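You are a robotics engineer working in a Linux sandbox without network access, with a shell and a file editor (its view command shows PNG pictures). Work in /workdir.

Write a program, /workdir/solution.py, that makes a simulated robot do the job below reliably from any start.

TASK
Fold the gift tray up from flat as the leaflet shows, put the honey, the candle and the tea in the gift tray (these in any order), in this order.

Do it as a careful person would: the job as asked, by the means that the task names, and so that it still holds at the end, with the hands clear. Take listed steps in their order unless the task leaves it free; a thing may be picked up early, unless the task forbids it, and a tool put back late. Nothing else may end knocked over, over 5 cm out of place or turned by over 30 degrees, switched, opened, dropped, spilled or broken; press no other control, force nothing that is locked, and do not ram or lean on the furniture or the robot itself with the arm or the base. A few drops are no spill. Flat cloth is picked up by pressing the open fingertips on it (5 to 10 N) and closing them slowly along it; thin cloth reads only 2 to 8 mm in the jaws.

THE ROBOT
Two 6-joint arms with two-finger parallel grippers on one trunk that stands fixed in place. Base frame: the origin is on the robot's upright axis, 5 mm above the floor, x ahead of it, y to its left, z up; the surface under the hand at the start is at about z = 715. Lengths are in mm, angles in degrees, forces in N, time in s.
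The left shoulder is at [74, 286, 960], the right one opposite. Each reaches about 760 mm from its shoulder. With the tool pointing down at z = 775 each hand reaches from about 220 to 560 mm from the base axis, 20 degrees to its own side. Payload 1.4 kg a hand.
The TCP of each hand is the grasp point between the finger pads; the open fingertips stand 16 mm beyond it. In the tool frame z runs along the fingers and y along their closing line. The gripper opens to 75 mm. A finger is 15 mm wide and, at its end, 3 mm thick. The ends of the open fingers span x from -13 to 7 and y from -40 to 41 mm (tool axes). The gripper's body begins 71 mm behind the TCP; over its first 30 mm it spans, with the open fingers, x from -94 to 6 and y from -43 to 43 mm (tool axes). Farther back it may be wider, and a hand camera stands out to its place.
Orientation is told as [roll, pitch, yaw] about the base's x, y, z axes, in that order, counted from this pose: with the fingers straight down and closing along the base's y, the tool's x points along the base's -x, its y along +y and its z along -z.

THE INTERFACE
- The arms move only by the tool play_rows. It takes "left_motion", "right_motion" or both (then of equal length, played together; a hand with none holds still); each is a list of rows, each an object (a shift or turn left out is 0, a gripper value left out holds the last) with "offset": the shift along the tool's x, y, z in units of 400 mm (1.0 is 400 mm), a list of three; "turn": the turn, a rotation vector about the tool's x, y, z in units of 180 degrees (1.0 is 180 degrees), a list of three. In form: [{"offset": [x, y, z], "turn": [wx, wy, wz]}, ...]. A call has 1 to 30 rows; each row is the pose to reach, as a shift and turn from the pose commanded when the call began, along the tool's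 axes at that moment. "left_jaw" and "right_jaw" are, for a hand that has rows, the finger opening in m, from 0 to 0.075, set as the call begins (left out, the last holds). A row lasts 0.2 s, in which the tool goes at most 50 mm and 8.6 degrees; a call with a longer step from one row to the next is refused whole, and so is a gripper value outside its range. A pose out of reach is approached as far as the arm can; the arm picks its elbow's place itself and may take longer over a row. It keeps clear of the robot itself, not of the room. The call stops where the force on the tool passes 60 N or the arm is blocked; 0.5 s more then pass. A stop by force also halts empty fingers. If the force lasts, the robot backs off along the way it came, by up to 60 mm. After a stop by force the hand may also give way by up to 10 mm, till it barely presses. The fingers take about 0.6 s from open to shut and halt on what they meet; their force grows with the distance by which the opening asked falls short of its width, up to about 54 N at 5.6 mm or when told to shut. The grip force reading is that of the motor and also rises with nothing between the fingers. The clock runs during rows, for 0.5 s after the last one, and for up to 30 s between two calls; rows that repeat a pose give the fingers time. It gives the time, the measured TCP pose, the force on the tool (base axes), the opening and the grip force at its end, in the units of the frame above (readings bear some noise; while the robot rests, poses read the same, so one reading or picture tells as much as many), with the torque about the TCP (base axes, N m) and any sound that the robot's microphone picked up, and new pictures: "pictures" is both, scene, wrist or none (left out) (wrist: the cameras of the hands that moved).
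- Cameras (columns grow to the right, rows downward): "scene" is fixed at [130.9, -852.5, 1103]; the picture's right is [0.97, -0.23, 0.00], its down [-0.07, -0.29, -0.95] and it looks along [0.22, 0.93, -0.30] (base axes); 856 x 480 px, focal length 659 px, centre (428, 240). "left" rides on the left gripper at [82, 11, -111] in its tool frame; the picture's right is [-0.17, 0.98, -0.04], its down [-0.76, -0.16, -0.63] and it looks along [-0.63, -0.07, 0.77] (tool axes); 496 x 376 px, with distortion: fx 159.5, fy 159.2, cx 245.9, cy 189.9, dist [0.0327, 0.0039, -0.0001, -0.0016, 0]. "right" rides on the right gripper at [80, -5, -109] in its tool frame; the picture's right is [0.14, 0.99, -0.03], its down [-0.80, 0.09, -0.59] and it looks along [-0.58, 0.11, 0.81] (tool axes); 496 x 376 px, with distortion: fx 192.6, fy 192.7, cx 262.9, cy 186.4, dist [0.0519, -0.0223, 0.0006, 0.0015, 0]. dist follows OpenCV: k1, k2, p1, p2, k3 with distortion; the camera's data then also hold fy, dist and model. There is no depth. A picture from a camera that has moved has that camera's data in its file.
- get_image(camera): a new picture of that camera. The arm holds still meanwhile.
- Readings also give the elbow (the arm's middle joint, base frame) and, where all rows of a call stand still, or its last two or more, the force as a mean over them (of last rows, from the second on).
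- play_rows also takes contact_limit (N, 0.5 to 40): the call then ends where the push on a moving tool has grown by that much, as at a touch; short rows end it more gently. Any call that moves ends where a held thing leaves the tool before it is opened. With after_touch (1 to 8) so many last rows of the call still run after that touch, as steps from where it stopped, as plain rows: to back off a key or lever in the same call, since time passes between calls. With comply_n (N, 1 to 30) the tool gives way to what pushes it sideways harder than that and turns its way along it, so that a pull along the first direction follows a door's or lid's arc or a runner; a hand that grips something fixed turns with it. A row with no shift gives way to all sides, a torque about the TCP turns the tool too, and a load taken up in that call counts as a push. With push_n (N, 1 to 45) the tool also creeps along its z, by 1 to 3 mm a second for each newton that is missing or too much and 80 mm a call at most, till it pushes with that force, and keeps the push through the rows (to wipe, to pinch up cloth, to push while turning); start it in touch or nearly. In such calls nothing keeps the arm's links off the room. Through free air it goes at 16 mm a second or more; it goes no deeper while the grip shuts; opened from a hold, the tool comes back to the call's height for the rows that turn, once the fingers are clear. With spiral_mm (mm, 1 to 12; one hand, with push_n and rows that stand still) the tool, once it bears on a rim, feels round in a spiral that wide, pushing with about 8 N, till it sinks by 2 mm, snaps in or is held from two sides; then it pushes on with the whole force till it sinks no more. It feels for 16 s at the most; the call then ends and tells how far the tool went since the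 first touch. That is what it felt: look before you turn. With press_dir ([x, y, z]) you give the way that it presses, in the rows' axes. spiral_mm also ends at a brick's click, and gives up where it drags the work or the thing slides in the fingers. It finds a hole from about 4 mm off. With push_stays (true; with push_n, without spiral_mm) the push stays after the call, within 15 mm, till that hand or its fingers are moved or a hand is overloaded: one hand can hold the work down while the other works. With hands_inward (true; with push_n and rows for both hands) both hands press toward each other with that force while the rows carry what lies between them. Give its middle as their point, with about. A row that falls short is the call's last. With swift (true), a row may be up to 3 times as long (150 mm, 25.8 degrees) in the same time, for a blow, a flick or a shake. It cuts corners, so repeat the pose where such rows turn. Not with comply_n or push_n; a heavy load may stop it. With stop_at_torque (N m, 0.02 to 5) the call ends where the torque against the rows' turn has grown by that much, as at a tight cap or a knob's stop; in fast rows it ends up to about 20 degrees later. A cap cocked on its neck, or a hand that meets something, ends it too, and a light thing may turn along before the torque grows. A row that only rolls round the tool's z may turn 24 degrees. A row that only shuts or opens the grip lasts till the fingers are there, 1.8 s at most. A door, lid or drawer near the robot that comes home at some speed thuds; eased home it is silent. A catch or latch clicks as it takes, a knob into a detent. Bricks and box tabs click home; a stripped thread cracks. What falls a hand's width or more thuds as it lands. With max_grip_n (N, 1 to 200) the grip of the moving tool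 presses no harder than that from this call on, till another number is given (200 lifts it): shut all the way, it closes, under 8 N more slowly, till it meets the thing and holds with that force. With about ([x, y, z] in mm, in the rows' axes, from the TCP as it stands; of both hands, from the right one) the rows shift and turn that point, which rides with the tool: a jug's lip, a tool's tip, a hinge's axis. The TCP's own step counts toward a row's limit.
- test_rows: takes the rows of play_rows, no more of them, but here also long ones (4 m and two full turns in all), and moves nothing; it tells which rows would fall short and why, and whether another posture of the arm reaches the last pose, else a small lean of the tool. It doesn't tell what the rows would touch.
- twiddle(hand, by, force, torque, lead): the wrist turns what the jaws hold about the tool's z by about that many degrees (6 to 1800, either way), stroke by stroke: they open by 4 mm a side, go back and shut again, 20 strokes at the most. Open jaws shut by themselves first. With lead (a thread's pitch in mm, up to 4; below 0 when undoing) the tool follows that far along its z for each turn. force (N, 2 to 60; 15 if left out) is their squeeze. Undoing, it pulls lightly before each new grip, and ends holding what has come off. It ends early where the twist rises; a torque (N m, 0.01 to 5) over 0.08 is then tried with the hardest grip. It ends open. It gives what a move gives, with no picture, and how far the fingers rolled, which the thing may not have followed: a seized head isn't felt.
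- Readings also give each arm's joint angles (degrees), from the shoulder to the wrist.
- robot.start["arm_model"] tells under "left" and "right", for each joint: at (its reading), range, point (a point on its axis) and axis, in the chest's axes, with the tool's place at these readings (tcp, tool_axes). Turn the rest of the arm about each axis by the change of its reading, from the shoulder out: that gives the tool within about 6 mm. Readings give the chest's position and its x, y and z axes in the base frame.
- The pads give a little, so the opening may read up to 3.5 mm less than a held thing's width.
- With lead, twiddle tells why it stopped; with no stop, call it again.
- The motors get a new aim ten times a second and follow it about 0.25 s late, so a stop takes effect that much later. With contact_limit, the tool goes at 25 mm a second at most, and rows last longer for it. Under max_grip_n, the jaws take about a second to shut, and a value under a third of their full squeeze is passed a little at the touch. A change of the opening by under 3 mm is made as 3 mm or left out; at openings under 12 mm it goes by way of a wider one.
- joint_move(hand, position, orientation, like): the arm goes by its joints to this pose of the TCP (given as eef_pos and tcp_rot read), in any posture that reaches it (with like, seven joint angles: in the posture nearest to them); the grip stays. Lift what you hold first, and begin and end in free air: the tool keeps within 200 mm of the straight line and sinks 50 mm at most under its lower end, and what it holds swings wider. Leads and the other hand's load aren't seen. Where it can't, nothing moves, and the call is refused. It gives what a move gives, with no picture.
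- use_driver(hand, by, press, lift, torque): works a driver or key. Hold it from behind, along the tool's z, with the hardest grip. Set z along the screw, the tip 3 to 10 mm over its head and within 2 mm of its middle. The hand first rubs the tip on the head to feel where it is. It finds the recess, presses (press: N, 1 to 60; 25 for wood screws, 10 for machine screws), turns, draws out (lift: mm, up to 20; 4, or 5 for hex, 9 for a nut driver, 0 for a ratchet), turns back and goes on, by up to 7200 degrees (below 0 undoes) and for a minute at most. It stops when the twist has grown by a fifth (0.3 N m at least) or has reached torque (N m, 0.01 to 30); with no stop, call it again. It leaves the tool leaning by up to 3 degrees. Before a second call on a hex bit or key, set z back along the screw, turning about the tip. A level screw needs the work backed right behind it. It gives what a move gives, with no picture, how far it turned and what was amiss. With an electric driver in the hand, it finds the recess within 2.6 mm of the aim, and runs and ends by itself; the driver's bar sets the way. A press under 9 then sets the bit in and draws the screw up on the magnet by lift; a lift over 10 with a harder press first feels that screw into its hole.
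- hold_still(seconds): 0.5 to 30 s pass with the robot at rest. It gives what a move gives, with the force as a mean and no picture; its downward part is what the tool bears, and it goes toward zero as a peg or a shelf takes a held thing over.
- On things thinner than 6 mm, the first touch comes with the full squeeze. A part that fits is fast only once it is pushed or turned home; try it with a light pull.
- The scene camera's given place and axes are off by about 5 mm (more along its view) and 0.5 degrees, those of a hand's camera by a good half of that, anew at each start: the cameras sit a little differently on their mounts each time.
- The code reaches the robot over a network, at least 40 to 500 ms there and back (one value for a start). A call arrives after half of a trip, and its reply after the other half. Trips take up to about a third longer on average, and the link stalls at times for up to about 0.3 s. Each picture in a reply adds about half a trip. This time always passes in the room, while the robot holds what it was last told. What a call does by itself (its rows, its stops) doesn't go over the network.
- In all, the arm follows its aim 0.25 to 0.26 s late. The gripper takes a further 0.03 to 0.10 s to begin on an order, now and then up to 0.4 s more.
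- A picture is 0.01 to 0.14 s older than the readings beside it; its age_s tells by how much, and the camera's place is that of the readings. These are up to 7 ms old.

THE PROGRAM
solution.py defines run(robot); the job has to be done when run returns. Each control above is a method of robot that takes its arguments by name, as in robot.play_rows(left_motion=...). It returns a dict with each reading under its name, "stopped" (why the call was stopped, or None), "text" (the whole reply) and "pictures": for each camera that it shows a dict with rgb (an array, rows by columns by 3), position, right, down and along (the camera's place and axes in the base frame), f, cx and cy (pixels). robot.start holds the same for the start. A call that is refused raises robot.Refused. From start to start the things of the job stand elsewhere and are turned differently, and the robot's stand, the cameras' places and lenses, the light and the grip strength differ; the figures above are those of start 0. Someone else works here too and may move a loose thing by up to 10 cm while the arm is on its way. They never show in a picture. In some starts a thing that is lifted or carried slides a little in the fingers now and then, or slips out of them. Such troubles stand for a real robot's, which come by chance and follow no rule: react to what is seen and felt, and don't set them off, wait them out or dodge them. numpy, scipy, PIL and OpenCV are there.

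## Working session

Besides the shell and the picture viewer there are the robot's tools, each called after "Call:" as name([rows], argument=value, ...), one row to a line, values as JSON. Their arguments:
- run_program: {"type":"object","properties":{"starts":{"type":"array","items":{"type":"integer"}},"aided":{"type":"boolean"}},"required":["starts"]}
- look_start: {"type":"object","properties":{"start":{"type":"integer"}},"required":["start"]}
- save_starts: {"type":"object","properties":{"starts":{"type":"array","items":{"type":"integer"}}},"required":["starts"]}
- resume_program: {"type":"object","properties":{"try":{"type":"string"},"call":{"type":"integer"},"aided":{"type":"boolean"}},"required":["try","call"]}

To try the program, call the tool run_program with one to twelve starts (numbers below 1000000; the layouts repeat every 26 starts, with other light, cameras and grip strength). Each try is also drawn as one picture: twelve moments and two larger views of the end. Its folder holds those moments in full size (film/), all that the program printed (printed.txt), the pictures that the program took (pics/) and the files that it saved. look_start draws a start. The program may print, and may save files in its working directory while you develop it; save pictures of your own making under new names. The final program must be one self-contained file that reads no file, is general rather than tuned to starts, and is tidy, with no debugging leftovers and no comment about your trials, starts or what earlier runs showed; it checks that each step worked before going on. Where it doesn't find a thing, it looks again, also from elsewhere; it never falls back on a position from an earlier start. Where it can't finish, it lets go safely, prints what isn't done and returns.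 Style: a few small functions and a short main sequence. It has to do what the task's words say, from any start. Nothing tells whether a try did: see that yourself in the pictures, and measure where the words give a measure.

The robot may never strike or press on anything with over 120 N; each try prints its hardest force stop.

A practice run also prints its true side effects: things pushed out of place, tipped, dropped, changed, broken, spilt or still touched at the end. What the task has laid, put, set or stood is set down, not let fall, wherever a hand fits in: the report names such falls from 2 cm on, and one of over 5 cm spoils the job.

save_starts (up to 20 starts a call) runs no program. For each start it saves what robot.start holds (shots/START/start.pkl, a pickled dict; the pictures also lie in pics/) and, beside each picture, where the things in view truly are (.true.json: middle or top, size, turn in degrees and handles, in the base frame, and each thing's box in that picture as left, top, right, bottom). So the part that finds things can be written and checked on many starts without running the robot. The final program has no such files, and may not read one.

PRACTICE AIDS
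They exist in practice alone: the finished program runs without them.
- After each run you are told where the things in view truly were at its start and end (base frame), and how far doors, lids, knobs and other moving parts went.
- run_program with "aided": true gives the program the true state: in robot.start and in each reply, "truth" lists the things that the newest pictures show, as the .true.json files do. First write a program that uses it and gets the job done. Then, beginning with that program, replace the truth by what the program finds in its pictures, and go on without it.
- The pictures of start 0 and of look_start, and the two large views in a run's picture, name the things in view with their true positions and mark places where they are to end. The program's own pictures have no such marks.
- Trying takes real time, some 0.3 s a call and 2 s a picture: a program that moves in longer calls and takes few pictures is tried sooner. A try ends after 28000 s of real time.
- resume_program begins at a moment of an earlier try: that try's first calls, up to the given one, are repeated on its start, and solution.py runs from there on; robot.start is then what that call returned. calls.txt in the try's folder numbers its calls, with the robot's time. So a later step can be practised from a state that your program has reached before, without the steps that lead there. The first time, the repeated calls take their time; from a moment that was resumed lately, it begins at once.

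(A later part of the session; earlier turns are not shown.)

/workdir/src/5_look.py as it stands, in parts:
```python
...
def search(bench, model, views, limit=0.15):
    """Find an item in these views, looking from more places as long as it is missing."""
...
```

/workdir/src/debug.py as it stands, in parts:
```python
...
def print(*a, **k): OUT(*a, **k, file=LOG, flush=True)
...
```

```bash
cd /workdir && cat src/7_fold.py src/5_look.py; cat lr.sh lw.sh
```

```text
# ---------------------------------------------------------------- folding

def make(bench, arm, stroke):
    """Go to a stroke's start, look at the tray from there and make the stroke."""
    planned = bench.tray.T
    bench.release(arm)
    bench.travel(arm, stroke(bench.tray)[0])
    track(bench, arm)
    if steps(planned, bench.tray.T, 22, 7) > 1:
        raise Setback("the tray has moved")
    keys = stroke(bench.tray)
    bench.failed.append((arm, stroke))
    arm.follow(keys)
    bench.failed.pop()
    for _ in range(3):
        if arm.width > 1 and not keys[-1].width:  # the card clings to a pad: set it down again
            arm.follow(keys[-5:])


def perform(bench, plan, worked=None):
    """Carry out a plan, the other hand holding the tray or at rest, and look at the result."""
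    if ease(plan) < 0:
        raise Setback("there is no room for the hands")
    _, arm, stroke = plan[-1]
    other, bench.unseen, before = bench.other(arm), (arm, worked), bench.tray.curl(worked)
    if len(plan) == 1:
        bench.park(other)
    elif not other.bears_on(plan[0][2](bench.tray)[-1].T):
        bench.park(arm)
        make(bench, other, plan[0][2])
    make(bench, arm, stroke)
    (track if stroke.func in (nudge_stroke, prop_stroke) else inspect)(bench, arm, worked)
    bench.unseen = None
    if worked and bench.tray.curl(worked) < before + 4:
        bench.failed.append((arm, stroke))


def take_stock(bench):
    """Free the hands after a stop, and see what a stroke that broke off has done."""
    bench.recover()
    if bench.unseen:
        (arm, worked), bench.unseen = bench.unseen, None
        bench.park(arm)
        bench.park(bench.other(arm))
        inspect(bench, arm, worked)


def centre(bench):
    """Move the tray to where both arms reach it best."""
    for route in islice(routes(bench), 4):
        if awkwardness(route[-1]) < awkwardness(bench.tray.T) - 0.6:
            plan = plan_move(bench, route, bench.tray)
            if ease(plan) > 0.2:
                return perform(bench, plan)


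def plan_room(bench, planner, now):
    """A move of the tray after which a plan comes out with more ease than now, or None."""
    best, choice = max(0, now + 0.15), None
    for route in islice(routes(bench), 80 if now < 0 else 25):
        score = ease(planner(bench.tray.moved(route[-1])))
        if score > best:
            move = plan_move(bench, route, bench.tray)
            if ease(move) > 0:
                best, choice = score, move
        if best > 0.55:
            break
    return choice


def work(bench, planner, name):
    """Work on a panel, moving the tray first if the hands lack room."""
    planner = partial(planner, bench, name)
    plan = planner(bench.tray)
    move = plan_room(bench, planner, ease(plan)) if ease(plan) < TIGHT else None
    if move:
        perform(bench, move)
        plan = planner(bench.tray)
    perform(bench, plan, name)


def repeat(bench, step, done, tries, what):
    """Do step until done() tells that it has worked."""
    for _ in range(tries):
        try:
            take_stock(bench)
            if done():
                return
            step()
        except (Setback, bench.robot.Refused) as trouble:
            print("Trying again to %s: %s" % (what, trouble))
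    if not done():
        raise GivenUp(what)


def attempt(bench, step, *args):
    """Try a step that helps, but that the job can do without."""
    for _ in range(2):
        with suppress(Setback, bench.robot.Refused):
            take_stock(bench)
            return step(bench, *args)


def fold(bench, planner, name, wanted, least, tries):
    """Work on a panel till it stays at the angle wanted; with each try a little less will do, down to least."""
    demands = iter(np.linspace(wanted, least, tries + 1))
    repeat(bench, partial(work, bench, planner, name), lambda: bench.tray.angles[name] >= next(demands), tries,
           "fold the " + name)


def open_ends(bench):
    """An end is shut once its two tabs have clicked and it stays upright."""
    for outer, tabs in bench.tabs.items():
        if bench.tray.angles[outer] < 72:
            bench.tabs[outer] = 0
        elif tabs >= 2:
            bench.tray = bench.tray.bent({name: 90 for name in PANELS if name.startswith(outer.split()[0])})
    return [outer for outer, tabs in bench.tabs.items() if tabs < 2]


def close_end(bench, turns):
    """Lift an end flap and roll it over. The ends take turns, since a shut end holds the walls up for the other."""
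    def lifted():
        return bench.tray.rim(family(outer))[:, 2].max() > bench.tray.T[2, 3] + 17

    def clicks():
        return sum(arm.clicks for arm in bench.arms)

    outer = next(outer for outer in turns if outer in open_ends(bench))
    for wall in WALLS if len(open_ends(bench)) == 2 else ():  # the ears of a leaning wall stand in the flap's way
        plan = plan_prop(bench, wall, bench.tray)
        if ease(plan) > 0:
            perform(bench, plan)
    if not lifted():
        work(bench, plan_nudge, outer)
    if bench.tray.angles[outer] < 15 and bench.tray.curl(outer) > 68:
        work(bench, plan_hoist, outer)
    if lifted():
        before = clicks()
        try:
            work(bench, plan_end, outer)
            if clicks() < before + 2 and bench.tray.angles[outer] > 72:
                work(bench, plan_seat, outer)
            bench.tabs[outer] += 0.7  # staying upright after three rounds counts as much as the two clicks
        finally:
            bench.tabs[outer] += clicks() - before


def seat_end(bench, outer):
    perform(bench, plan_seat(bench, outer, bench.tray))


def fold_tray(bench):
    """As the leaflet shows: the long walls up, their ears in, each end flap up, over and down into its slots."""
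    for wall in sorted(WALLS, key=lambda wall: -ease(plan_wall(bench, wall, bench.tray))):
        fold(bench, plan_wall, wall, 56, 52, 12)
        attempt(bench, centre)
    for wall in WALLS:
        fold(bench, plan_crease, wall, 87, 78, 5)
    for ear in (name for name in PANELS if "ear" in name):
        fold(bench, plan_ear, ear, 70, 60, 5)
    turns = cycle(list(bench.tabs))
    repeat(bench, partial(close_end, bench, turns), lambda: not open_ends(bench), 14, "close both ends")
    bench.tray = bench.tray.bent(dict.fromkeys(PANELS, 90))
    attempt(bench, centre)
    for outer in bench.tabs:
        attempt(bench, seat_end, outer)


# ---------------------------------------------------------------- looking

# Where the left hand looks at the blank from (x, y, height, heading, lean); the right one mirrors it.
STATIONS = [(0, 150, 190, 0, 0, 0), (-20, 230, 150, 50, 0, 10), (40, 110, 115, 0, -15, 25),
            (-30, 140, 115, -45, 0, -15), (-20, 110, 115, -90, 25, 0), (30, 50, 115, -90, -30, 10),
            (20, 60, 110, -10, 0, 0)]
ERROR_SPREAD = np.r_[[3] * 6, 3, 3, 3, 1, 1, 1, 2.5, 2.5, 6, 0.4, 0.4, 0.4]
ROUGH = (40, 40, 25, 5, 5, 15)


def sight_blank(bench, view, reach, swivel):
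    """The flat blank as this view alone places it, or None."""
    evidence = bench.tray_evidence(view)
    tray = fit_tray(evidence, seek_tray(evidence, bench.tray, reach, swivel), ROUGH, {}, (8, 4, 2))
    tray = best_tray(evidence, [Tray(tray.T, facing=facing) for facing in (1, -1)], 2)
    tray = fit_tray(evidence, tray, ROUGH, {}, (1,))
    fits = tray_misfit(evidence, tray) < 0.06 and view.shows(tray.rim()).mean() > 0.2
    return tray if fits else None


def calibrate(bench, sights):
    """Solve for both arms' errors and the blank's pose from (arm, joints, view, blank as seen)."""
    def errors(x, arm):
        return x[:18] if arm is bench.arms[0] else x[18:36]

    def placed(x):
        return pose(x[36:39], (0, 0, x[39]))

    def miss(x):
        misses = [view.pixels(apply(inv(arm.eye(q, errors(x, arm))) @ placed(x), P)) - uv
                  for arm, q, view, P, uv in marks]
        return np.r_[x[:36] * 2 / np.tile(ERROR_SPREAD, 2), np.vstack(misses).ravel()]

    marks, rim = [], Tray(np.eye(4)).rim()[::9]
    for arm, q, view, seen in sights:
        P = rim[view.shows(apply(view.T @ seen, rim)) > 0.5]
        marks.append((arm, q, view, P, view.pixels(apply(seen, P))))
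    guess = np.r_[bench.arms[0].error, bench.arms[1].error, bench.tray.T[:3, 3], bearing(bench.tray.T[:3, 0])]
    result = least_squares(miss, guess, max_nfev=12)
    for arm in bench.arms:
        arm.error = errors(result.x, arm)
    bench.tray = bench.tray.moved(placed(result.x))
    for _, _, view, seen in sights:
        view.T = bench.tray.T @ inv(seen)
    return np.sqrt(np.mean(result.fun ** 2))


def find_blank(bench):
    """Find the blank and the leaflet roughly, from the first pictures or else from higher up."""
    for camera, spot in [("left", None), ("scene", None), ("right", None), ("left", 100), ("right", -100)]:
        if spot:
            arm = bench.arms[camera == "right"]
            bench.park(bench.other(arm))
            bench.hover(arm, (340, spot, 720), 220)
        view = bench.view(camera)
        tray = sight_blank(bench, view, 210, 60)
        if tray:
            bench.tray = tray.moved(level(tray.T))
            view.T = bench.tray.T @ inv(tray.T) @ view.T
            view.sort_colours(bench.tops())
            bench.things["leaflet"] = find_leaflet([view, bench.view("scene")], bench.tray)
            return
    raise Setback("the flat tray is not in sight")


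def survey(bench):
    """Look at the blank from all stations: this gives the arms' errors and where everything stands."""
    bench.things.clear()
    find_blank(bench)
    sights, facings = [], []
    for arm in bench.arms:
        bench.park(bench.other(arm))
        for x, y, height, heading, *lean in STATIONS:
            spot = bench.tray.T[:3, 3] + (x, y * arm.side, 0)
            bench.hover(arm, spot, height, heading * arm.side, np.multiply(lean, (1, arm.side)))
            view = bench.view(arm.name)
            tray = sight_blank(bench, view, 30, 0)
            if tray:
                sights.append((arm, arm.q, view, inv(view.T) @ tray.T))
                facings.append(tray.facing)
                calibrate(bench, sights)
        if sum(sight[0] is arm for sight in sights) < 4 or calibrate(bench, sights) > 3:
            raise Setback("the views of the flat tray do not agree")
    bench.tray.facing = 1 if sum(facings) > 0 else -1
    views = [sight[2] for sight in sights] + [bench.view("scene")]
    bench.things["leaflet"] = find_leaflet(views, bench.tray)
    find_items(bench, views)
    ahead = level(bench.things["leaflet"].T)[:3, 0]
    on_table = np.vstack([bench.tray.rim()] + [thing.corners() for thing in bench.things.values()])
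    bench.brink = np.r_[ahead, -(on_table @ ahead).min()]


def find_items(bench, views):
    """Find each item roughly, then again with its neighbours known. The candle is the plainer and slimmer jar."""
    def waxiness(jar):
        return plainness(views, jar) * jar.half[2] / jar.radius

    for limit, (name, model) in product((0.3, 0.12), (("tea", CARTON), ("candle", JAR), ("honey", JAR))):
        bench.things.pop(name, None)
        bench.things[name] = search(bench, model, views, limit)
    jars = bench.things["honey"], bench.things["candle"]
    bench.things["honey"], bench.things["candle"] = sorted(jars, key=waxiness)


def search(bench, model, views, limit=0.15):
    """Find an item in these views, looking from more places as long as it is missing."""
    for (x, y, heading), side in product(((330, 480, 10), (480, 280, 0), (330, 330, 40), (400, 20, 40)), (1, -1)):
        item = find_item(views, model, list(bench.things.values()), bench.tray, limit)
        if item:
            return item
        arm = bench.arms[side < 0]
        bench.park(bench.other(arm))
        bench.hover(arm, np.array([x, y * side, bench.tray.T[2, 3]]), 170, heading * side)
        views.append(bench.view(arm.name))
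    raise Setback("an item is not in sight")


def track(bench, arm, worked=None, load=None):
    """Refit the tray to what the hand's camera sees now; worked names a panel that has been moved."""
    evidence = bench.tray_evidence(bench.view(arm.name, load=load))
    for reach in (0, 30, 120):
        tray = seek_tray(evidence, bench.tray, reach, reach // 4)
        for _ in range(2 if worked else 0):
            tray = fit_tray(evidence, seek_creases(evidence, tray, worked), (15, 15, 1, 0.3, 0.3, 6), {}, (4,))
        creases = {name: 8 if worked and name in family(worked) else 3
                   for name, angle in tray.angles.items() if angle % 90 or name == worked and name in WALLS}
        tray = fit_tray(evidence, tray, (15, 15, 1.5, 0.5, 0.5, 6), creases, (4, 2, 1))
        if tray_misfit(evidence, tray) < 0.08 + 0.08 * bool(bench.astray and not load):
            bench.tray = tray.moved(level(tray.T)).bent({n: max(0, tray.angles[n]) for n in PANELS if "ear" not in n})
            return
    raise Setback("the tray does not look as expected")


def inspect(bench, arm, worked=None):
    """Look at the tray from above, over the panel that has been worked on, and from higher up if need be."""
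    tray = bench.tray
    spot = apply(inv(tray.T), tray.hinge(worked)[:3, 3]) * (0.5, 0.8, 0) if worked else (0, 30 * arm.side, 0)
    for height, turn in ((130, 0), (180, 30), (180, -30)):
        bench.hover(arm, apply(tray.T, spot), height, bearing(tray.T[:3, 0]) + turn)
        with suppress(Setback):
            return track(bench, arm, worked)
        bench.park(bench.other(arm))
    raise Setback("the tray does not look as expected")


sh lq.sh "$@" | grep -E '[LR][OTI]=|TEXT|PLAN|Trying' | grep -v track | sed -E 's/\] \[[-0-9 ]+\]/]/' | cut -c1-100
awk -v a=$2 -v b=$3 '{n=$1; gsub(/[.#]/,"",n)} n+0>=a && n+0<=b' runs/$(echo $1 | sed 's/\./_start/')/log.txt | sed -E 's/^ *\.([0-9]+) .* w ([0-9.]+) g ([0-9.]+).*/\2\/\3/; s/.*TEXT stopped.*/STOP/; s/.*crack/CRACK/' | cut -c1-30 | tr '\n' ' '; echo
```

```bash
cd /workdir && cat lq.sh lg.sh; sh lr.sh 124.65 440 680 | head -150
```

```text
sh lg.sh $1 $2 ${3:-9999} | sed -E 's/ \([-0-9,]+\)//; s/ err / /; s/ [LR][FB]E=[0-9]+//g; s/\.[0-9] / /g; s/\.[0-9]$//; s/; the commanded.*//; s/ [lr] \[/ [/' | cut -c1-110
# usage: lg.sh run from to  (prints log lines between call numbers, dropping unchanged angles)
python3 - "$@" <<'P'
import sys,glob,re
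f=sorted(glob.glob('/workdir/runs/%s*/log.txt'%sys.argv[1].replace('.','_start')))[0]; a,b=int(sys.argv[2]),int(sys.argv[3]); last={}; n=0
for l in open(f):
    if 'stops so far' in l or not (l.startswith(('#','   .','Try','Done','Not','END','cal','err','   honey','   candle','   tea')) or 'Error' in l): continue
    l=l.rstrip().replace('np.int64','').replace('np.float64','').replace('array',''); m=re.match(r'\s*[.#](\d+)',l)
    if m: n=int(m.group(1))
    if l.startswith('   .'):
        def r(m):
            k,v=m.groups(); same=last.get(k)==v; last[k]=v; return '' if same else m.group(0)
        l=re.sub(r' ([A-Z]+)=([-,\d]+)',r,l)
    elif ' track ' in l: l=re.sub(r' [A-Z]+=-?\d+[+-][0-3]\b','',l)
    if a<=n<=b: print(re.sub(r' +',' ',l).replace('[ ','[')[:190])
P
 .440 [0 101 18] F [-2 7 9] w 10 g 26 LT=69 LI=110
 .441 [0 102 19] F [-2 8 12] w 13 g 32 LT=72 LI=108
 .442 [0 103 20] F [0 6 13] w 16 g 32 LT=74 LI=105
 .443 [-1 105 19] F [3 3 -1] w 16 g 28 LT=75
 .444 [-1 104 16] F [4 -3 -1] w 28 g 0 LO=89 LI=103
#448 t819 PLAN 1 l seat_stroke ['left outer', 0, 0]
 .449 [-99 401 203] F [2 0 1] w 0 g 42 LT=76 LI=102
 .461 [0 96 57] F [1 0 5] w 0 g 43 LT=78 LI=100
#462 TEXT heard: click, click
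 .462 [0 95 55] F [1 0 30] w 0 g 42 BW=87 LT=95 LI=85
#467 t855 PLAN 1 l hold_stroke [] + 1 r nudge_stroke ['right outer', 10, -90, 10, 8]
 .476 [0 59 2] F [-2 3 6] w 0 g 42 LT=93
 .486 [-21 -153 63] F [3 2 -1] w 0 g 42 RT=1 RI=-1
#489 t893 PLAN 1 l hold_stroke [] + 0 r nudge_stroke ['right outer', 0, -90, 10, 8]
#500 t913 PLAN 1 l hold_stroke [] + 0 r nudge_stroke ['right outer', 10, -90, 0, 8]
 .510 [-10 -161 61] F [5 -1 -1] w 0 g 42 RO=9 RT=69 RI=11
 .511 [-9 -170 98] F [0 0 -2] w 0 g 42 RT=34
#513 t936 PLAN 0 l hold_stroke [] + 1 r end_stroke ['right outer', -90, 20, 35]
 .535 [4 -193 28] F [-2 1 2] w 0 g 42 RT=43 RI=2
 .536 [-1 -164 15] F [0 -4 2] w 0 g 43 RO=4 RT=60 RI=6
 .537 [-1 -160 25] F [2 -4 -2] w 0 g 42 RO=15 RT=53 RI=3
 .538 [-2 -155 38] F [0 -4 -2] w 14 g 0 BW=85 RO=35 RT=55 RI=4
 .539 [1 -160 49] F [-1 -2 -3] w 44 g 0 LI=86 RO=41 RT=57
 .540 [2 -142 64] F [0 -2 -3] w 44 g 0 RO=46 RT=66 RI=7
 .541 [1 -120 69] F [0 -2 -2] w 44 g 0 RO=56 RT=69 RI=8
 .542 [1 -99 67] F [-3 -2 3] w 44 g 0 BW=86 RO=71 RT=68
 .543 [1 -87 61] F [-7 -3 10] w 44 g 0 RO=80 RT=72 RI=5
 .544 [1 -77 59] F [-8 -3 15] w 44 g 0 BW=87 RO=90 RT=71 RI=3
 .545 [2 -78 52] F [-8 -1 23] w 41 g 0 RT=86 RI=2
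 .546 [1 -86 49] F [-9 0 32] w 27 g 0 RT=92 RI=1
 .547 [2 -88 47] F [-6 0 18] w 39 g 2 RO=82 RT=84 RI=32
Trying again to close both ends: the right hand is held up above the place where it is to press
 .549 [2 -88 49] F [0 1 2] w 63 g 0 RO=88 RT=88 RI=24
 .551 [2 -89 109] F [0 0 -1] w 64 g 0 RT=49 RI=13
 .553 [-93 -291 202] F [2 0 0] w 64 g 0 RO=48
#558 t1006 PLAN 1 l grip_stroke ['front wall', 0, -90, 0]
 .567 [-66 -1 40] F [3 -3 0] w 2 g 21 RO=47
#574 t1048 PLAN 0 l hold_stroke [] + 0 r force_stroke ['right outer', -90, 0, 28, 24, 39]
 .596 [-3 -137 31] F [3 -2 -2] w 54 g 0 BW=87 RO=72 RT=48
 .597 [-5 -119 52] F [0 -2 -2] w 54 g 0 RO=70 RT=49
 .598 [-2 -94 58] F [0 -2 -2] w 47 g 0 RO=79 RT=54 RI=14
 .599 [-2 -89 49] F [-1 -3 1] w 47 g 1 RO=89 RT=51
 .600 [0 -94 42] F [-1 -13 8] w 27 g 3 RO=90 RT=77 RI=17
 .601 [1 -94 34] F [2 -9 21] w 28 g 9 RT=100 RI=30
 .602 [0 -94 31] F [0 -8 35] w 29 g 21 RT=99 RI=32
 .603 [0 -94 33] F [-1 -7 33] w 26 g 53 BW=88 RT=100 RI=36
 .604 [1 -94 33] F [-3 -11 12] w 26 g 34 RT=99 RI=37
 .605 [-1 -95 39] F [0 -1 -1] w 34 g 2 RO=85 RT=77 RI=22
 .606 [-2 -91 39] F [-3 -4 3] w 27 g 2 RO=90 RT=89
 .607 [-1 -94 44] F [-4 -2 2] w 26 g 0 RO=86 RT=90 RI=23
 .608 [0 -101 45] F [3 2 3] w 10 g 56 RO=89 RT=98 RI=59
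 .609 [0 -99 46] F [-3 -4 9] w 10 g 56 RT=99
 .611 [1 -98 50] F [-1 -3 22] w 11 g 56 RI=58
#612 TEXT stopped in row 4 (right hand): the held thing left the tool
 .613 [1 -97 55] F [1 3 30] w 0 g 43 RO=79 RT=80 RI=35
 .614 [1 -97 54] F [4 3 10] w 0 g 43 RT=79
 .615 [-1 -105 50] F [2 2 3] w 27 g 0 RO=80 RT=76 RI=42
 .616 [-5 -100 10] F [0 -1 1] w 74 g 0 RO=51 RT=57 RI=32
#629 t1128 PLAN 0 l hold_stroke [] + 0 r force_stroke ['right outer', -90, 0, 28, 24, 39]
 .653 [-1 -136 32] F [3 -1 -2] w 55 g 0 RO=75
 .654 [-2 -117 56] F [3 -1 -2] w 55 g 0 RO=52
 .655 [-2 -94 57] F [0 -2 -2] w 48 g 0 RO=81
 .656 [-2 -90 47] F [0 -3 1] w 48 g 1 RO=90
 .657 [-1 -97 43] F [0 -14 11] w 25 g 1 RT=70 RI=38
 .658 [1 -97 36] F [0 -12 22] w 26 g 10 RT=98 RI=40
 .659 [-1 -97 34] F [0 -12 40] w 27 g 55 RT=99 RI=42
 .660 [0 -97 35] F [0 -10 34] w 25 g 34 RI=45
 .662 [0 -96 42] F [-1 -2 -2] w 34 g 1 RO=89 RT=62 RI=33
 .663 [-1 -93 38] F [-3 -3 2] w 27 g 1 RO=90 RT=80 RI=37
 .664 [-1 -96 43] F [-4 -3 2] w 27 g 1 RO=86 RT=82 RI=41
 .665 [0 -102 43] F [4 1 2] w 11 g 57 RO=90 RT=97 RI=59
 .666 [-1 -100 45] F [-2 -4 7] w 11 g 57 RO=89 RT=98 RI=58
 .667 [0 -100 47] F [-2 -5 13] w 12 g 56 RO=90
 .670 [1 -100 49] F [2 2 7] w 13 g 57 RI=59
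 .671 [1 -102 48] F [4 3 1] w 28 g 0 RO=81 RT=78 RI=41
 .672 [0 -101 22] F [-1 -1 2] w 74 g 0 RO=54 RT=58 RI=32
 .673 [0 -101 93] F [0 1 -2] w 74 g 0 RO=52
#675 t1193 PLAN 0 l hold_stroke [] + 0 r force_stroke ['right outer', -90, 0, 28, 24, 39]
 .678 [-1 -205 84] F [2 1 0] w 0 g 39 RO=51
```

```bash
cd /workdir && cat src/debug.py src/state.py; cat dev/exp_again.py dev/exp_loop.py; cat g18.py
```

```text
LOG = open('log.txt', 'w'); OUT = print
def print(*a, **k): OUT(*a, **k, file=LOG, flush=True)
class Spy:
    def __init__(s, robot):
        s.robot = robot; s.start = robot.start; s.Refused = robot.Refused; s.n = 0; s.truth = {}; s.note(robot.start)
    def note(s, r):
        s.truth.update({t['name'].replace('gift tray ', ''): t for t in r.get('truth') or []}); s.last = r; s.time = r.get('time', getattr(s, 'time', 0))
        for line in r.get('text', '').split('\n'):
            if not line.startswith(('time', 'left_', 'right_', 'chest', 'taken', 'left joints', 'right joints', 'stops so far')): print('#%d TEXT' % s.n, line)
    def __getattr__(s, name):
        def call(**kw):
            s.n += 1; r = getattr(s.robot, name)(**kw); s.note(r); return r
        return call
def wrap(name, after=None, before=None, owner=None):
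    f = getattr(owner, name) if owner else globals()[name]
    def g(*a, **k):
        x = before(*a, **k) if before else None; r = None
        try:
            r = f(*a, **k); return r
        finally:
            if after: after(r, x, *a, **k)
    setattr(owner, name, g) if owner else globals().__setitem__(name, g)
RECORD = []
def on_view(r, x, b, camera, near=None, load=None):
    p = b.robot.last['pictures'][camera]; cv2.imwrite('v%04d.png' % b.robot.n, np.ascontiguousarray(p['rgb'][..., ::-1]))
    RECORD.append(dict(n=b.robot.n, camera=camera, picture={k: v for k, v in p.items() if k != 'rgb'}, state=freeze(b), truth=dict(b.robot.truth), load=load and vars(load), by=[f.name for f in traceback.extract_stack()[-6:] if f.name not in ('g', 'on_view')]))
def on_track(r, x, b, arm, worked=None, load=None):
    T = b.robot.truth; RECORD[-1]['worked'] = worked
    if not T: return print('#%d track' % b.robot.n, P(b.tray.T), ' '.join('%s=%d' % (short(n), a) for n, a in b.tray.angles.items() if a))
    print('#%d track' % b.robot.n, tray_report(b.tray, T)); t = true_tray(T); t.T = GAUGE @ t.T
    if HELP and (distance(t.T, b.tray.T) > 10 or max(abs(t.angles[n] - b.tray.angles[n]) for n in PANELS if 'top' not in n and 'inner' not in n) > 12): print('#%d BAD' % b.robot.n); b.tray = t
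def on_survey(r, x, b):
    T = b.robot.truth
    for a in b.arms: print('error', a.error)
    if T:
        print('#%d survey' % b.robot.n, tray_report(b.tray, T), b.tray.facing * true_tray(T).facing)
        GAUGE[:3, 3] = (b.tray.T - true_tray(T).T)[:3, 3]
        for n in GRIPS:
            if n in b.things: print('  ', item_report(b.things[n], T, n))
def on_refit(r, x, b, view, name):
    RECORD[-1]['item'] = name; print('#%d refit' % b.robot.n, name in b.things, item_report({**b.things, **b.astray}[name], b.robot.truth, name))
def on_round(r, x, b):
    for n in x: print('#%d found' % b.robot.n, n in b.things and item_report(b.things[n], b.robot.truth, n), n in b.things and b.things[n].T[2, 2])
def on_perform(b, plan, worked=None):
    print('#%d t%d PLAN' % (b.robot.n, b.robot.time), ' + '.join('%.1f %s %s %s' % (c, a.name[0], s.func.__name__, [x for x in s.args if np.size(x) < 4]) for c, a, s in plan))
DATA = []
def on_play(r, x, arm, track, key=None):
    DATA.append(dict(n=arm.robot.n, side=arm.side, q=arm.q, cmd=inverse(arm.side, arm.sent), goal=arm.goal, motor=arm.motor, push=arm.push, sense=arm.sense, F=arm.reply.get(arm.name + '_mean force', arm.reply[arm.name + '_force']), M=arm.reply[arm.name + '_torque'], J=arm.reply[arm.name + '_joint angles'], w=arm.width, tray=BENCH[0].tray.T))
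    W = inv(BENCH[0].tray.T); p, g = (W @ arm.here())[:3, 3], (W @ arm.target())[:3, 3]; T = arm.robot.truth
    print('   .%d' % arm.robot.n, arm.name[0], p.round().astype(int), 'err', (p - g).round().astype(int), 'F', (W[:3, :3] @ arm.reply[arm.name + '_force']).round().astype(int), 'w', arm.width, 'g', arm.reply[arm.name + '_gripper_force'],
          P(true_tray(T).T) + (' z%d tilt%d ' % (dz, T['gift tray']['tilt']) if abs(dz := (GAUGE @ true_tray(T).T - BENCH[0].tray.T)[2, 3]) > 4 or T['gift tray']['tilt'] > 1 else ' ') + ' '.join('%s=%d' % (short(n), a) for n, a in true_tray(T).angles.items() if abs(a) > 1) + ''.join(' %s=%s' % (n[0].upper(), ','.join('%d' % round(v) for v in [*apply(W @ GAUGE, T[n]['centre']) - (0, 0, T[n]['size'][2] / 2), T[n]['tilt']])) for n in GRIPS if n in T and min(BENCH[0].tabs.values()) > 1) if 'gift tray' in T else '')
STEPS = []
def on_step(b, *a):
    STEPS.append((a[-1], round(b.tray.angles.get(a[-1], 0) / 8)))
    if HELP and a[-1] != 'pack' and STEPS.count(STEPS[-1]) > 3 + 2 * ('outer' in a[-1]): raise RuntimeError('stuck')
    pickle.dump((freeze(b), b.robot.n, b.robot.truth), open('s%d.pkl' % b.robot.n, 'wb')); print('#%d t%d STEP' % (b.robot.n, b.robot.time), a[-1])
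wrap('view', on_view, owner=Bench); wrap('track', on_track); wrap('survey', on_survey); wrap('refit', on_refit); wrap('perform', before=on_perform); wrap('play', on_play, owner=Arm)
wrap('work', before=on_step); wrap('pack_next', before=lambda b: on_step(b, 'pack')); wrap('round_up', on_round, lambda b: list(b.astray))
wrap('calibrate', lambda r, x, b, s: print('cal %d rms %.2f' % (len(s), r)))
BENCH = []; wrap('__init__', lambda r, x, b, robot: BENCH.append(b), owner=Bench)
main = run
def run(robot):
    spy = Spy(robot); t0 = time.process_time()
    try:
        if RESUME:
            d, spy.n, truth = pickle.load(open('/workdir/runs/%s.pkl' % RESUME, 'rb')); spy.truth = {**truth, **spy.truth}
            def init(b, robot):
                vars(b).update(vars(thaw(robot, d))); BENCH.append(b)
                for a in b.arms: a.note(robot.start)
            Bench.__init__ = init
        experiment(Bench(spy)) if 'experiment' in globals() else main(spy)
    except Exception:
        print(traceback.format_exc())
    pickle.dump(RECORD, open('record.pkl', 'wb')); pickle.dump(DATA, open('data.pkl', 'wb')); print('END calls', spy.n, 'time', spy.time, 'cpu %d' % (time.process_time() - t0))
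    OUT(''.join([l[:150].rstrip() + '\n' for l in open('log.txt') if l.startswith(('Trying', 'Done', 'Not done', 'END')) or 'BAD' in l or 'Error' in l][-8:]))

import pickle, traceback, time, copy
np.set_printoptions(precision=1, suppress=True, linewidth=220)
GAUGE = np.eye(4)
def freeze(b):
    b.gauge = GAUGE
    return copy.deepcopy(dict(arms=[{k: v for k, v in vars(a).items() if k not in ('robot', 'reply', 'pair')} for a in b.arms], tray=vars(b.tray), things={n: vars(t) for n, t in b.things.items()}, astray={n: vars(t) for n, t in b.astray.items()},
                rest={k: v for k, v in vars(b).items() if k not in ('robot', 'arms', 'tray', 'things', 'astray', 'unseen', 'failed')}))
def build(c, d):
    o = c.__new__(c); vars(o).update(copy.deepcopy(d)); return o
def thaw(robot, d):
    b = build(Bench, d['rest']); b.robot = robot; b.unseen = None; b.failed = []; vars(b).setdefault('vague', set()); b.arms = [build(Arm, a) for a in d['arms']]; b.tray = build(Tray, d['tray']); b.things = {n: build(Solid, t) for n, t in d['things'].items()}
    b.astray = {n: build(Solid, t) for n, t in d.get('astray', {}).items()}; vars(b).setdefault('tabs', {'left outer': 2 * (b.tray.angles['left outer'] > 80), 'right outer': 2 * (b.tray.angles['right outer'] > 80)})
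    b.tray = b.tray.bent({n: 90 for n in PANELS if b.tabs.get(n.split()[0] + ' outer', 0) > 1})
    for a in b.arms: a.robot = robot; a.pair = b.arms
    GAUGE[:] = getattr(b, 'gauge', np.eye(4))
    return b
def true_tray(T):
    t = T['gift tray']; flip = t['yaw'] > 0
    sw = {'left': 'right', 'right': 'left', 'front': 'back', 'back': 'front'} if flip else {}
    sw.update(outer='outer wall', top='wall top', inner='inner wall')
    return Tray(pose(np.array(t['centre']) - [0, 0, 1.5], (0, 0, (t['yaw'] + 180) % 180 - 90)), {n: T.get(' '.join(sw.get(w, w) for w in n.split()), {'now': 0})['now'] for n in PANELS}, 1 - 2 * flip)
def true_item(T, n):
    t = T[n]; h = np.array(t['size']) / 2; F = pose(t['centre'], (0, 0, t['yaw']))
    return Solid(F, h) if n == 'tea' else Solid(F, (0, 0, h[2]), h[0])
def short(n): return ''.join(w[0] for w in n.split()).upper()
def P(T): return '(%d,%d,%d)' % (T[0, 3], T[1, 3], round(bearing(T[:3, 0])))
def tray_report(tray, T):
    t = true_tray(T); D = inv(GAUGE @ t.T) @ tray.T
    return '%s d%s %.1f tilt%d ' % (P(t.T), D[:3, 3], bearing(D[:3, 0]), T['gift tray']['tilt']) + ' '.join('%s=%d%+d' % (short(n), a, round(tray.angles[n] - a)) for n, a in t.angles.items() if abs(a) > 1 or abs(tray.angles[n]) > 1)
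def item_report(s, T, n):
    if n not in T: return '%s %s %s r%d' % (n, P(s.T), s.half * 2, s.radius)
    t = true_item(T, n)
    return '%s %s d%s size%s r%.1f yaw%d tilt%d' % (n, P(t.T), (s.T - GAUGE @ t.T)[:3, 3], 2 * (s.half - t.half), s.radius - t.radius, (bearing(s.T[:3, 0]) - bearing(t.T[:3, 0]) + 90) % 180 - 90 if n == 'tea' else 0, T[n]['tilt'])
_astride = astride
def astride(H, x, y, z, *a): return _astride(H, x + DX, y, z + DZ * (z > 8), *a)
def experiment(b):
    outer = 'right outer' if b.tray.curl('right outer') > 10 and b.tray.angles['right outer'] < 72 else 'left outer'
    try: work(b, plan_end, outer)
    except Setback as e: print('Trying', e)
def experiment(b):
    turns = cycle(list(b.tabs))
    print(b.tabs)
    try: repeat(b, partial(close_end, b, turns), lambda: not open_ends(b), 4, "close both ends")
    except GivenUp as e: print('Not done', e)
# top/inner angles through each fresh end stroke
import sys,re,glob
for d in sorted(sum([glob.glob('runs/%s_start*'%n) for n in sys.argv[1:]],[])):
    A={}; cur=None; out=[]
    for l in open(d+'/log.txt'):
        m=re.search(r"PLAN.* (\w+)_stroke \['(left|right) outer'",l)
        if 'PLAN' in l:
            if cur: out.append(cur)
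            cur=None
            if m and m[1]=='end':
                e=m[2][0].upper(); cur=dict(e=e,s=[A.get(e+k,0) for k in 'OTI'],mx=0,c=0,n=l.split()[0])
        if l.startswith(' .') or l.startswith('  .') or re.match(r'\s*\.\d',l):
            for k,v in re.findall(r'([LR][OTI])=(-?\d+)',l): A[k]=int(v)
            if cur and not cur['c'] and A.get(cur['e']+'I',0)<105 and not cur.get('z'): cur['mx']=max(cur['mx'],A.get(cur['e']+'T',0))
            if cur and A.get(cur['e']+'I',0)>=105: cur['z']=1
        if cur and 'click' in l: cur['c']+=l.count('click')
    if cur: out.append(cur)
    print(d[5:].replace('_start','.'),' | '.join('%s%s %d%s'%(c['e'],tuple(c['s']),c['mx'],' OK' if c['c'] else '') for c in out[:4]).replace(', ',','))
```

```bash
cd /workdir && sh lg.sh 124.65 513 557 | cut -c1-150; echo; sh lg.sh 124.65 415 447 | cut -c1-150; sed -n 1,50p src/3_model.py
```

```text
#513 track (386,-61,-1) d[0.5 -1.5 0.8] -0.0 tilt0 LT=93-4 LI=85+4 RO=9-9
#513 t936 STEP right outer
#513 t936 PLAN 0.7 l hold_stroke [] + 1.0 r end_stroke ['right outer', -90, 20, 35]
 .514 r [-93 -289 201] err [-1 1 -2] F [3 1 0] w 0.0 g 42.3 (386,-61,-1)
 .515 l [0 61 2] err [2 -1 2] F [0 -1 -2] w 0.0 g 42.8 (386,-61,-1)
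 .516 l [1 62 97] err [2 -1 7] F [0 0 -2] w 0.0 g 42.7 (386,-61,-1)
 .517 l [-1 64 92] err [0 2 -2] F [4 -3 0] w 0.0 g 42.4 (386,-61,-1)
#518 track (386,-61,-1) d[2.9 1.8 1.6] 0.6 tilt0 LT=93-4 LI=85+4
 .519 l [-1 63 93] err [-1 1 -1] F [4 -4 -1] w 0.0 g 42.5 (386,-61,-1)
 .520 l [-3 62 9] err [-3 0 -2] F [-1 0 1] w 0.0 g 42.6 (386,-61,-1)
 .521 l [-3 64 8] err [-2 2 -3] F [-4 2 1] w 0.0 g 42.5 (386,-61,-1)
 .522 l [-1 63 11] err [-1 1 -1] F [0 0 -1] w 0.0 g 42.8 (386,-61,-1)
 .523 l [0 62 12] err [0 0 0] F [-1 0 -2] w 0.0 g 43.2 (386,-61,-1)
 .524 l [0 62 2] err [0 0 0] F [-1 0 2] w 0.0 g 42.5 (386,-61,-1)
 .525 l [0 62 1] err [0 0 -2] F [2 0 9] w 0.0 g 41.8 (386,-61,-1)
 .526 l [0 61 2] err [0 -1 -1] F [3 -2 35] w 0.0 g 42.5 (386,-61,-1)
 .527 l [-1 60 2] err [-1 -2 -1] F [0 3 33] w 0.0 g 42.5 (386,-61,-1)
 .528 r [-2 -225 88] err [-2 1 0] F [0 -1 2] w 0.0 g 42.4 (386,-61,-1)
#529 track (386,-61,-1) d[-0.5 0.2 0.7] 0.1 tilt0 BW=88+4 LT=93-4 LI=85+4
 .530 r [-2 -225 86] err [-2 1 -2] F [3 0 -1] w 0.0 g 42.5 (386,-61,-1)
 .531 r [-3 -226 47] err [-3 0 -1] F [0 1 2] w 0.0 g 42.6 (386,-61,-1)
 .532 r [-4 -226 7] err [-4 -1 -1] F [0 0 2] w 0.0 g 43.2 (386,-61,-1)
 .533 r [0 -226 8] err [1 0 0] F [-1 0 2] w 0.0 g 43.0 (386,-61,-1)
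 .534 r [1 -208 9] err [1 -2 1] F [-1 1 2] w 0.0 g 42.5 (386,-61,-1)
 .535 r [4 -193 28] err [4 -7 -1] F [-2 1 2] w 0.0 g 42.9 (386,-61,-1) RT=43 RI=2
 .536 r [-1 -164 15] err [-1 0 0] F [0 -4 2] w 0.0 g 43.0 (386,-61,-1) RO=4 RT=60 RI=6
 .537 r [-1 -160 25] err [-1 -4 -6] F [2 -4 -2] w 0.0 g 42.9 (386,-61,-1) RO=15 RT=53 RI=3
 .538 r [-2 -155 38] err [-2 -8 -7] F [0 -4 -2] w 14.8 g 0.1 (386,-61,-1) BW=85 RBE=79 RO=35 RT=55 RI=4
 .539 r [1 -160 49] err [1 -12 -7] F [-1 -2 -3] w 44.5 g 0.0 (386,-61,-1) LI=86 RBE=80 RO=41 RT=57
 .540 r [2 -142 64] err [2 -8 -3] F [0 -2 -3] w 44.5 g 0.1 (386,-61,-1) RFE=85 RBE=82 RO=46 RT=66 RI=7
 .541 r [1 -120 69] err [1 -4 -1] F [0 -2 -2] w 44.8 g 0.1 (386,-61,-1) RFE=86 RBE=84 RO=56 RT=69 RI=8
 .542 r [1 -99 67] err [1 2 3] F [-3 -2 3] w 44.8 g 0.0 (386,-61,-1) BW=86 RFE=88 RBE=87 RO=71 RT=68
 .543 r [1 -87 61] err [2 5 10] F [-7 -3 10] w 44.5 g 0.1 (386,-61,-1) RBE=88 RO=80 RT=72 RI=5
 .544 r [1 -77 59] err [1 12 20] F [-8 -3 15] w 44.5 g 0.1 (386,-61,-1) BW=87 RFE=90 RBE=90 RO=90 RT=71 RI=3
 .545 r [2 -78 52] err [2 10 28] F [-8 -1 23] w 41.4 g 0.0 (386,-61,-1) RT=86 RI=2
 .546 r [1 -86 49] err [1 6 33] F [-9 0 32] w 27.4 g 0.0 (386,-61,-1) RT=92 RI=1
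 .547 r [2 -88 47] err [2 7 28] F [-6 0 18] w 39.1 g 2.7 (386,-61,-1) RFE=89 RBE=88 RO=82 RT=84 RI=32
Trying again to close both ends: the right hand is held up above the place where it is to press
 .549 r [2 -88 49] err [0 0 2] F [0 1 2] w 63.8 g 0.0 (386,-61,-1) RBE=89 RO=88 RT=88 RI=24
 .551 r [2 -89 109] err [-1 -1 -1] F [0 0 -1] w 64.2 g 0.0 (386,-61,-1) RFE=85 RBE=85 RT=49 RI=13
 .553 r [-93 -291 202] err [-2 0 -1] F [2 0 0] w 64.2 g 0.0 (386,-61,-1) RO=48
 .554 l [3 63 2] err [0 0 -1] F [1 0 -2] w 0.0 g 42.7 (386,-61,-1)
 .555 l [7 61 98] err [4 -3 4] F [0 0 -1] w 0.0 g 42.9 (386,-61,-1)
 .556 l [-104 399 202] err [-1 0 0] F [2 -1 1] w 0.0 g 43.1 (386,-61,-1)
 .557 r [0 -82 128] err [0 1 -2] F [-3 -1 0] w 0.0 g 42.1 (386,-61,-1)

 .415 l [-1 225 5] err [-1 0 -1] F [-2 0 1] w 0.0 g 39.9 (386,-61,-1)
 .416 l [-1 225 7] err [-1 -1 0] F [0 1 -1] w 0.0 g 40.0 (386,-61,-1)
 .417 l [-3 208 7] err [-3 3 -1] F [0 0 1] w 0.0 g 39.2 (386,-61,-1)
 .418 l [-4 192 24] err [-4 7 -5] F [2 0 -1] w 0.0 g 39.9 (386,-61,-1) LT=43 LI=2
 .419 l [-3 164 13] err [-3 0 -1] F [-3 4 1] w 0.0 g 39.9 (386,-61,-1) LT=59 LI=5
 .420 l [-3 161 24] err [-3 5 -6] F [0 3 -3] w 0.0 g 39.9 (386,-61,-1) LO=15 LT=53 LI=3
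 .421 l [-4 157 37] err [-4 11 -8] F [0 3 -2] w 14.8 g 0.0 (386,-61,-1) FW=89 BW=87 LFE=85 LBE=82 LO=35 LT=51 LI=2 RBE=78
 .422 l [-3 160 47] err [-2 12 -7] F [0 2 -3] w 44.8 g 0.1 (386,-61,-1) FW=88 BW=86 LFE=86 LBE=84 LO=50 LT=45
 .423 l [0 141 62] err [0 8 -4] F [1 2 -1] w 44.8 g 0.0 (386,-61,-1) BW=85 LFE=87 LBE=85 LO=62 LT=48 RBE=77
 .424 l [-1 120 68] err [-1 4 -2] F [-2 2 2] w 44.8 g 0.0 (386,-61,-1) LFE=88 LBE=87 LO=75
 .425 l [-1 102 63] err [-1 2 0] F [-3 3 2] w 44.8 g 0.1 (386,-61,-1) LFE=89 LBE=89 LO=88 LT=52 LI=3
 .426 l [-1 95 52] err [-1 3 1] F [-3 3 3] w 44.8 g 0.1 (386,-61,-1) LFE=90 LBE=90 LO=90 LT=71 LI=7
 .427 l [1 86 43] err [1 -4 5] F [-2 3 2] w 44.8 g 0.2 (386,-61,-1) LT=89 LI=9
 .428 l [2 85 31] err [3 -3 9] F [-3 3 4] w 41.8 g 0.3 (386,-61,-1) LT=99 LI=22
 .429 l [4 94 24] err [4 2 10] F [0 0 8] w 28.1 g 2.7 (386,-61,-1) BW=86 LI=46
 .430 l [3 96 15] err [3 1 -3] F [-3 5 0] w 39.1 g 2.6 (386,-61,-1) LI=55
 .431 l [4 98 17] err [4 1 -1] F [1 1 0] w 32.3 g 25.3 (386,-61,-1) LFE=93 LBE=92 LT=91 LI=67
 .432 l [5 97 18] err [5 -1 2] F [3 0 0] w 23.2 g 25.7 (386,-61,-1) LT=86 LI=75
 .433 l [5 100 19] err [5 0 4] F [3 -2 0] w 14.4 g 25.7 (386,-61,-1) LFE=90 LBE=90 LT=72 LI=97
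 .434 l [4 98 20] err [4 -3 5] F [0 5 8] w 15.6 g 27.9 (386,-61,-1) LFE=92 LBE=91 LI=98
 .435 l [4 99 21] err [4 -5 4] F [0 6 13] w 19.0 g 28.7 (386,-61,-1) LT=71 LI=99
 .436 l [4 100 21] err [4 -5 3] F [1 4 13] w 21.3 g 29.2 (386,-61,-1) LT=70 LI=100
 .437 l [3 105 21] err [3 0 3] F [5 1 -2] w 16.3 g 27.7 (386,-61,-1) LFE=90 LBE=90 LT=69 LI=110
 .438 l [2 99 19] err [2 -3 2] F [2 -4 0] w 28.9 g 0.3 (386,-61,-1) LFE=89 LBE=89 LO=88 LT=73 LI=86
 .439 l [1 102 18] err [1 3 3] F [2 -1 0] w 10.3 g 26.6 (386,-61,-1) LFE=90 LBE=90 LO=90 LT=68 LI=108
 .440 l [0 101 18] err [0 0 3] F [-2 7 9] w 10.6 g 26.8 (386,-61,-1) LT=69 LI=110
 .441 l [0 102 19] err [0 -1 2] F [-2 8 12] w 13.7 g 32.0 (386,-61,-1) LT=72 LI=108
 .442 l [0 103 20] err [0 -1 2] F [0 6 13] w 16.3 g 32.7 (386,-61,-1) LT=74 LI=105
 .443 l [-1 105 19] err [-1 0 1] F [3 3 -1] w 16.3 g 28.9 (386,-61,-1) LT=75
 .444 l [-1 104 16] err [-1 2 -1] F [4 -3 -1] w 28.1 g 0.0 (386,-61,-1) LFE=89 LBE=89 LO=89 LI=103
 .445 l [-2 101 15] err [-2 1 -2] F [2 -4 -2] w 74.9 g 0.1 (386,-61,-1)
 .446 l [-1 101 92] err [-1 1 0] F [0 1 -2] w 74.9 g 0.1 (386,-61,-1)
 .447 l [-1 85 128] err [-1 2 -2] F [-4 3 -1] w 0.0 g 42.7 (386,-61,-1)
# ---------------------------------------------------------------- the things

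def crease(angle, reach, z=0):
    """A hinge's frame: y along the crease, the panel lying towards -x."""
    return pose(turn=(0, 0, angle)) @ pose((-reach, 0, z))


class Panel:
    """A piece of the blank: the panel it hangs on, its hinge, its outline and which of its edges are cut."""

    def __init__(self, parent, hinge, outline, cuts):
        self.parent, self.hinge = parent, hinge
        self.corners = np.array([(x, y, z) for x, y in outline for z in (-1.5, 1.5)])
        self.cuts = []
        for i in cuts:
            face = self.corners[2 * i:2 * i + 4]
            normal = np.cross(face[2] - face[0], UP)
            self.cuts.append((face, normal * np.sign(normal @ (face[0] - self.corners.mean(0)))))


def blank():
    """The panels round the base; the tray's x points to the back wall and its y to the left end."""
    def strip(length, near, far):
        return [(0, near), (-length, far), (-length, -far), (0, -near)]

    ear = np.array([(0, 51.8), (-38, 48.8), (-63.4, 35.5), (-63.4, 5), (0, 2)])
    panels = {wall: Panel(None, crease(angle, 66.5, 1.5), strip(53.5, 100, 100), [1])
              for wall, angle in zip(WALLS, (0, 180))}
    for end, s in ENDS.items():
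        panels[end + " front ear"] = Panel("front wall", crease(-90 * s, 100), ear * (1, -s), [0, 1, 2])
        panels[end + " back ear"] = Panel("back wall", crease(90 * s, 100), ear * (1, s), [0, 1, 2])
        panels[end + " outer"] = Panel(None, crease(-90 * s, 103.3, 1.5), strip(53, 67.5, 67.5), [0, 2])
        panels[end + " top"] = Panel(end + " outer", crease(0, 53), strip(6.9, 64, 64), [])
        panels[end + " inner"] = Panel(end + " top", crease(0, 6.9), strip(52.2, 64, 61.5), [0, 1, 2])
    return panels


WALLS = ("front wall", "back wall")
ENDS = {"left": 1, "right": -1}
PANELS = blank()
BASE = np.array(list(product((-66.5, 66.5), (-103.3, 103.3), (3,))))
SLOT = np.array(list(product((21, 49), (95, 99.5), (3,))))
HALF_HEART = np.array([(x, y, 3) for x, y in [(13.5, 0), (18.1, 5.4), (20.3, 10), (20.4, 16), (16.5, 23.7),
                                              (11.6, 26.9), (5.9, 27.9), (-2, 25.3), (-10.4, 18.4), (-28.3, 0)]])


def family(name):
    """A panel and all that hang on it."""
    return [name] + [m for n, panel in PANELS.items() if panel.parent == name for m in family(n)]
```

```bash
cd /workdir && cat > g20.py <<'E'
# outer/top angle and the hand's height error through the 'over' keys of each fresh end stroke
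import sys,re,glob
for d in sorted(sum([glob.glob('runs/%s_start*'%n) for n in sys.argv[1:]],[])):
    A={}; cur=None; out=[]
    try: L=open(d+'/log.txt').readlines()
    except Exception: continue
    for l in L:
        m=re.search(r"PLAN.* (\w+)_stroke \['(left|right) outer'(.*)\]",l)
        if 'PLAN' in l:
            cur=None
            if m and m[1]=='end':
                cur=dict(e=m[2][0].upper(),rows=[],c=0,a=m[3].replace(', ',',')); out.append(cur)
        if re.match(r'\s*\.\d',l):
            for k,v in re.findall(r'([LR][OTI])=(-?\d+)',l): A[k]=int(v)
            w=float(re.search(r' w ([\d.]+)',l)[1]); e=[int(x) for x in re.search(r'err \[([^\]]*)\]',l)[1].split()]
            if cur and (cur['rows'] or w>40) and len(cur['rows'])<8: cur['rows'].append((A.get(cur['e']+'O',0),A.get(cur['e']+'T',0),A.get(cur['e']+'I',0),e[2]))
        if cur and 'click' in l: cur['c']+=l.count('click')
        if cur and 'held up' in l: cur['c']=-1
    for c in out:
        print(d[5:].replace('_start','.'),c['e'],c['a'],' '.join('%d/%d/%d%+d'%r for r in c['rows'][2:7]),c['c'])
E
ls runs | sed 's/_.*//' | sort -n | uniq -c | tail -22 | tr '\n' ' '; python3 g20.py 122 124
```

```text
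      1 106       1 107       1 108       1 109       1 110       1 111       1 112       1 113       1 114       1 115       1 116       1 117       1 118       1 119       1 120       1 121      10 122      10 123       2 124       4 125       1 126       3 127 122.43 L ,90,0,35 80/34/2-4 90/42/4-1 90/65/9+2 90/95/8+4 90/99/29+6 2
122.43 R ,-90,20,35 71/55/3-4 87/55/3+0 90/73/6+3 90/95/8+5 90/100/21+13 2
122.52 L ,90,0,42 76/49/4-6 90/50/4-2 90/74/8+0 90/93/13+4 90/99/28+5 2
122.52 R ,-90,20,35 79/42/2-5 90/49/3-3 90/74/8-1 90/98/8+1 90/99/27+4 2
122.53 L ,90,-10,42 77/46/4-3 90/50/5+0 90/71/9+0 90/89/11+3 90/99/24+7 2
122.53 R ,-90,0,42 76/46/5-2 88/49/5+1 90/65/9+3 90/89/11+3 90/99/21+8 2
122.54 L ,90,-20,35 85/35/2-3 90/51/5-2 90/81/8-1 90/96/9+3 90/99/28+6 2
122.54 R ,-90,-10,42 76/48/2-6 90/49/3-1 90/69/6+2 90/90/8+5 90/100/20+9 2
122.55 L ,90,0,42 77/44/2-4 90/49/3-1 90/69/8+3 90/90/10+5 90/99/25+7 2
122.55 R ,-90,10,42  0
122.55 R ,-90,20,42 78/41/2-1 90/46/3+2 90/66/8+4 90/87/9+7 90/99/17+12 2
122.56 L ,90,0,42 76/48/2-6 90/52/3-3 90/74/7+1 90/92/11+6 90/99/26+8 2
122.56 R ,-90,0,42 77/39/2-3 90/43/3+0 90/65/7+4 90/92/8+5 90/99/19+12 2
122.57 L ,90,0,42 77/45/2-3 90/47/3+1 90/69/8+2 90/90/9+4 90/99/23+7 2
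122.57 R ,-90,0,42 77/48/3-2 90/51/3+2 90/73/8+4 90/93/10+5 90/99/25+9 2
122.58 L ,90,0,42 73/50/3-2 88/50/3+1 90/67/6+5 90/88/10+7 90/99/23+8 2
122.58 R ,-90,0,42 76/48/3-5 90/51/4-1 90/72/7+2 90/91/10+5 90/99/19+11 2
122.59 L ,90,0,42 83/31/2-2 90/43/5+0 90/69/9+1 90/92/8+5 90/99/24+7 2
122.59 R ,-90,10,42 76/44/2-1 90/44/2+3 90/67/6+6 90/95/8+8 90/100/23+14 2
122.60 L ,90,0,42 76/46/3-2 89/47/3+2 90/65/8+3 90/85/11+5 90/98/23+6 2
122.60 R ,-90,20,35 75/48/3+0 90/48/3+3 90/68/7+6 90/87/9+9 90/99/21+11 2
124.65 L ,90,-10,35 75/48/2-2 88/52/3+0 90/71/7+1 90/89/9+5 90/99/22+9 0
124.65 R ,-90,20,35 56/69/8-1 71/68/8+3 80/72/5+10 90/71/3+20 90/86/2+28 -1
124.67 L ,90,-10,35 79/44/2-3 90/52/4-1 90/75/7+1 90/96/9+3 90/99/27+5 2
124.67 R ,-90,10,42 71/53/3-4 85/55/3-1 90/69/6+2 90/93/8+2 90/99/18+10 2
```

```bash
cd /workdir; cp -r src src_bak_0540; grep -l force_stroke runs/*/log.txt | sed 's/runs.//; s/.log.txt//' | sort -n | tail -30 | tr '\n' ' '; cat ed.py; cat g14.py | head -5; cat g15.py | head -3; python3 g20.py 112 113 114 115 116 117 118 119 120 121 | awk '$NF<2' | head -30
```

```text
115_start41 116_start37 117_start37 118_start37 119_start37 120_start41 121_start37 124_start65 def sub(f, old, new, count=1):
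    f='/workdir/src/'+f; s=open(f).read()
    assert old in s, (f, old[:60])
    open(f,'w').write(s.replace(old,new) if count==0 else s.replace(old,new,count))
def cut(f, start, end, new):
    f='/workdir/src/'+f; s=open(f).read(); a=s.index(start); b=s.index(end,a) if end else len(s)
    open(f,'w').write(s[:a]+new+s[b:])
import glob,re,sys
for f in sorted(glob.glob('runs/*/log.txt')):
    if int(f[5:8])<int(sys.argv[1]): continue
    L=open(f).read().split('\n'); side=None; out=[]
    def ang(l,s): 
import glob,re,sys
for f in sorted(glob.glob('runs/*/log.txt')):
    if int(f[5:8])<int(sys.argv[1]): continue
112.41 R ,-90,0,28,18 90/33/78+4 90/38/83-4 90/62/90-5 90/78/88-8 90/78/88-8 0
113.41 R ,-90,0,28,18 90/33/78+4 90/36/88+3 90/63/92+2 90/77/89+1 90/77/89+1 0
114.41 R ,-90,10,42,30 74/13/45+0 86/14/49+3 90/18/57+7 90/18/64+9 90/37/91+2 0
```

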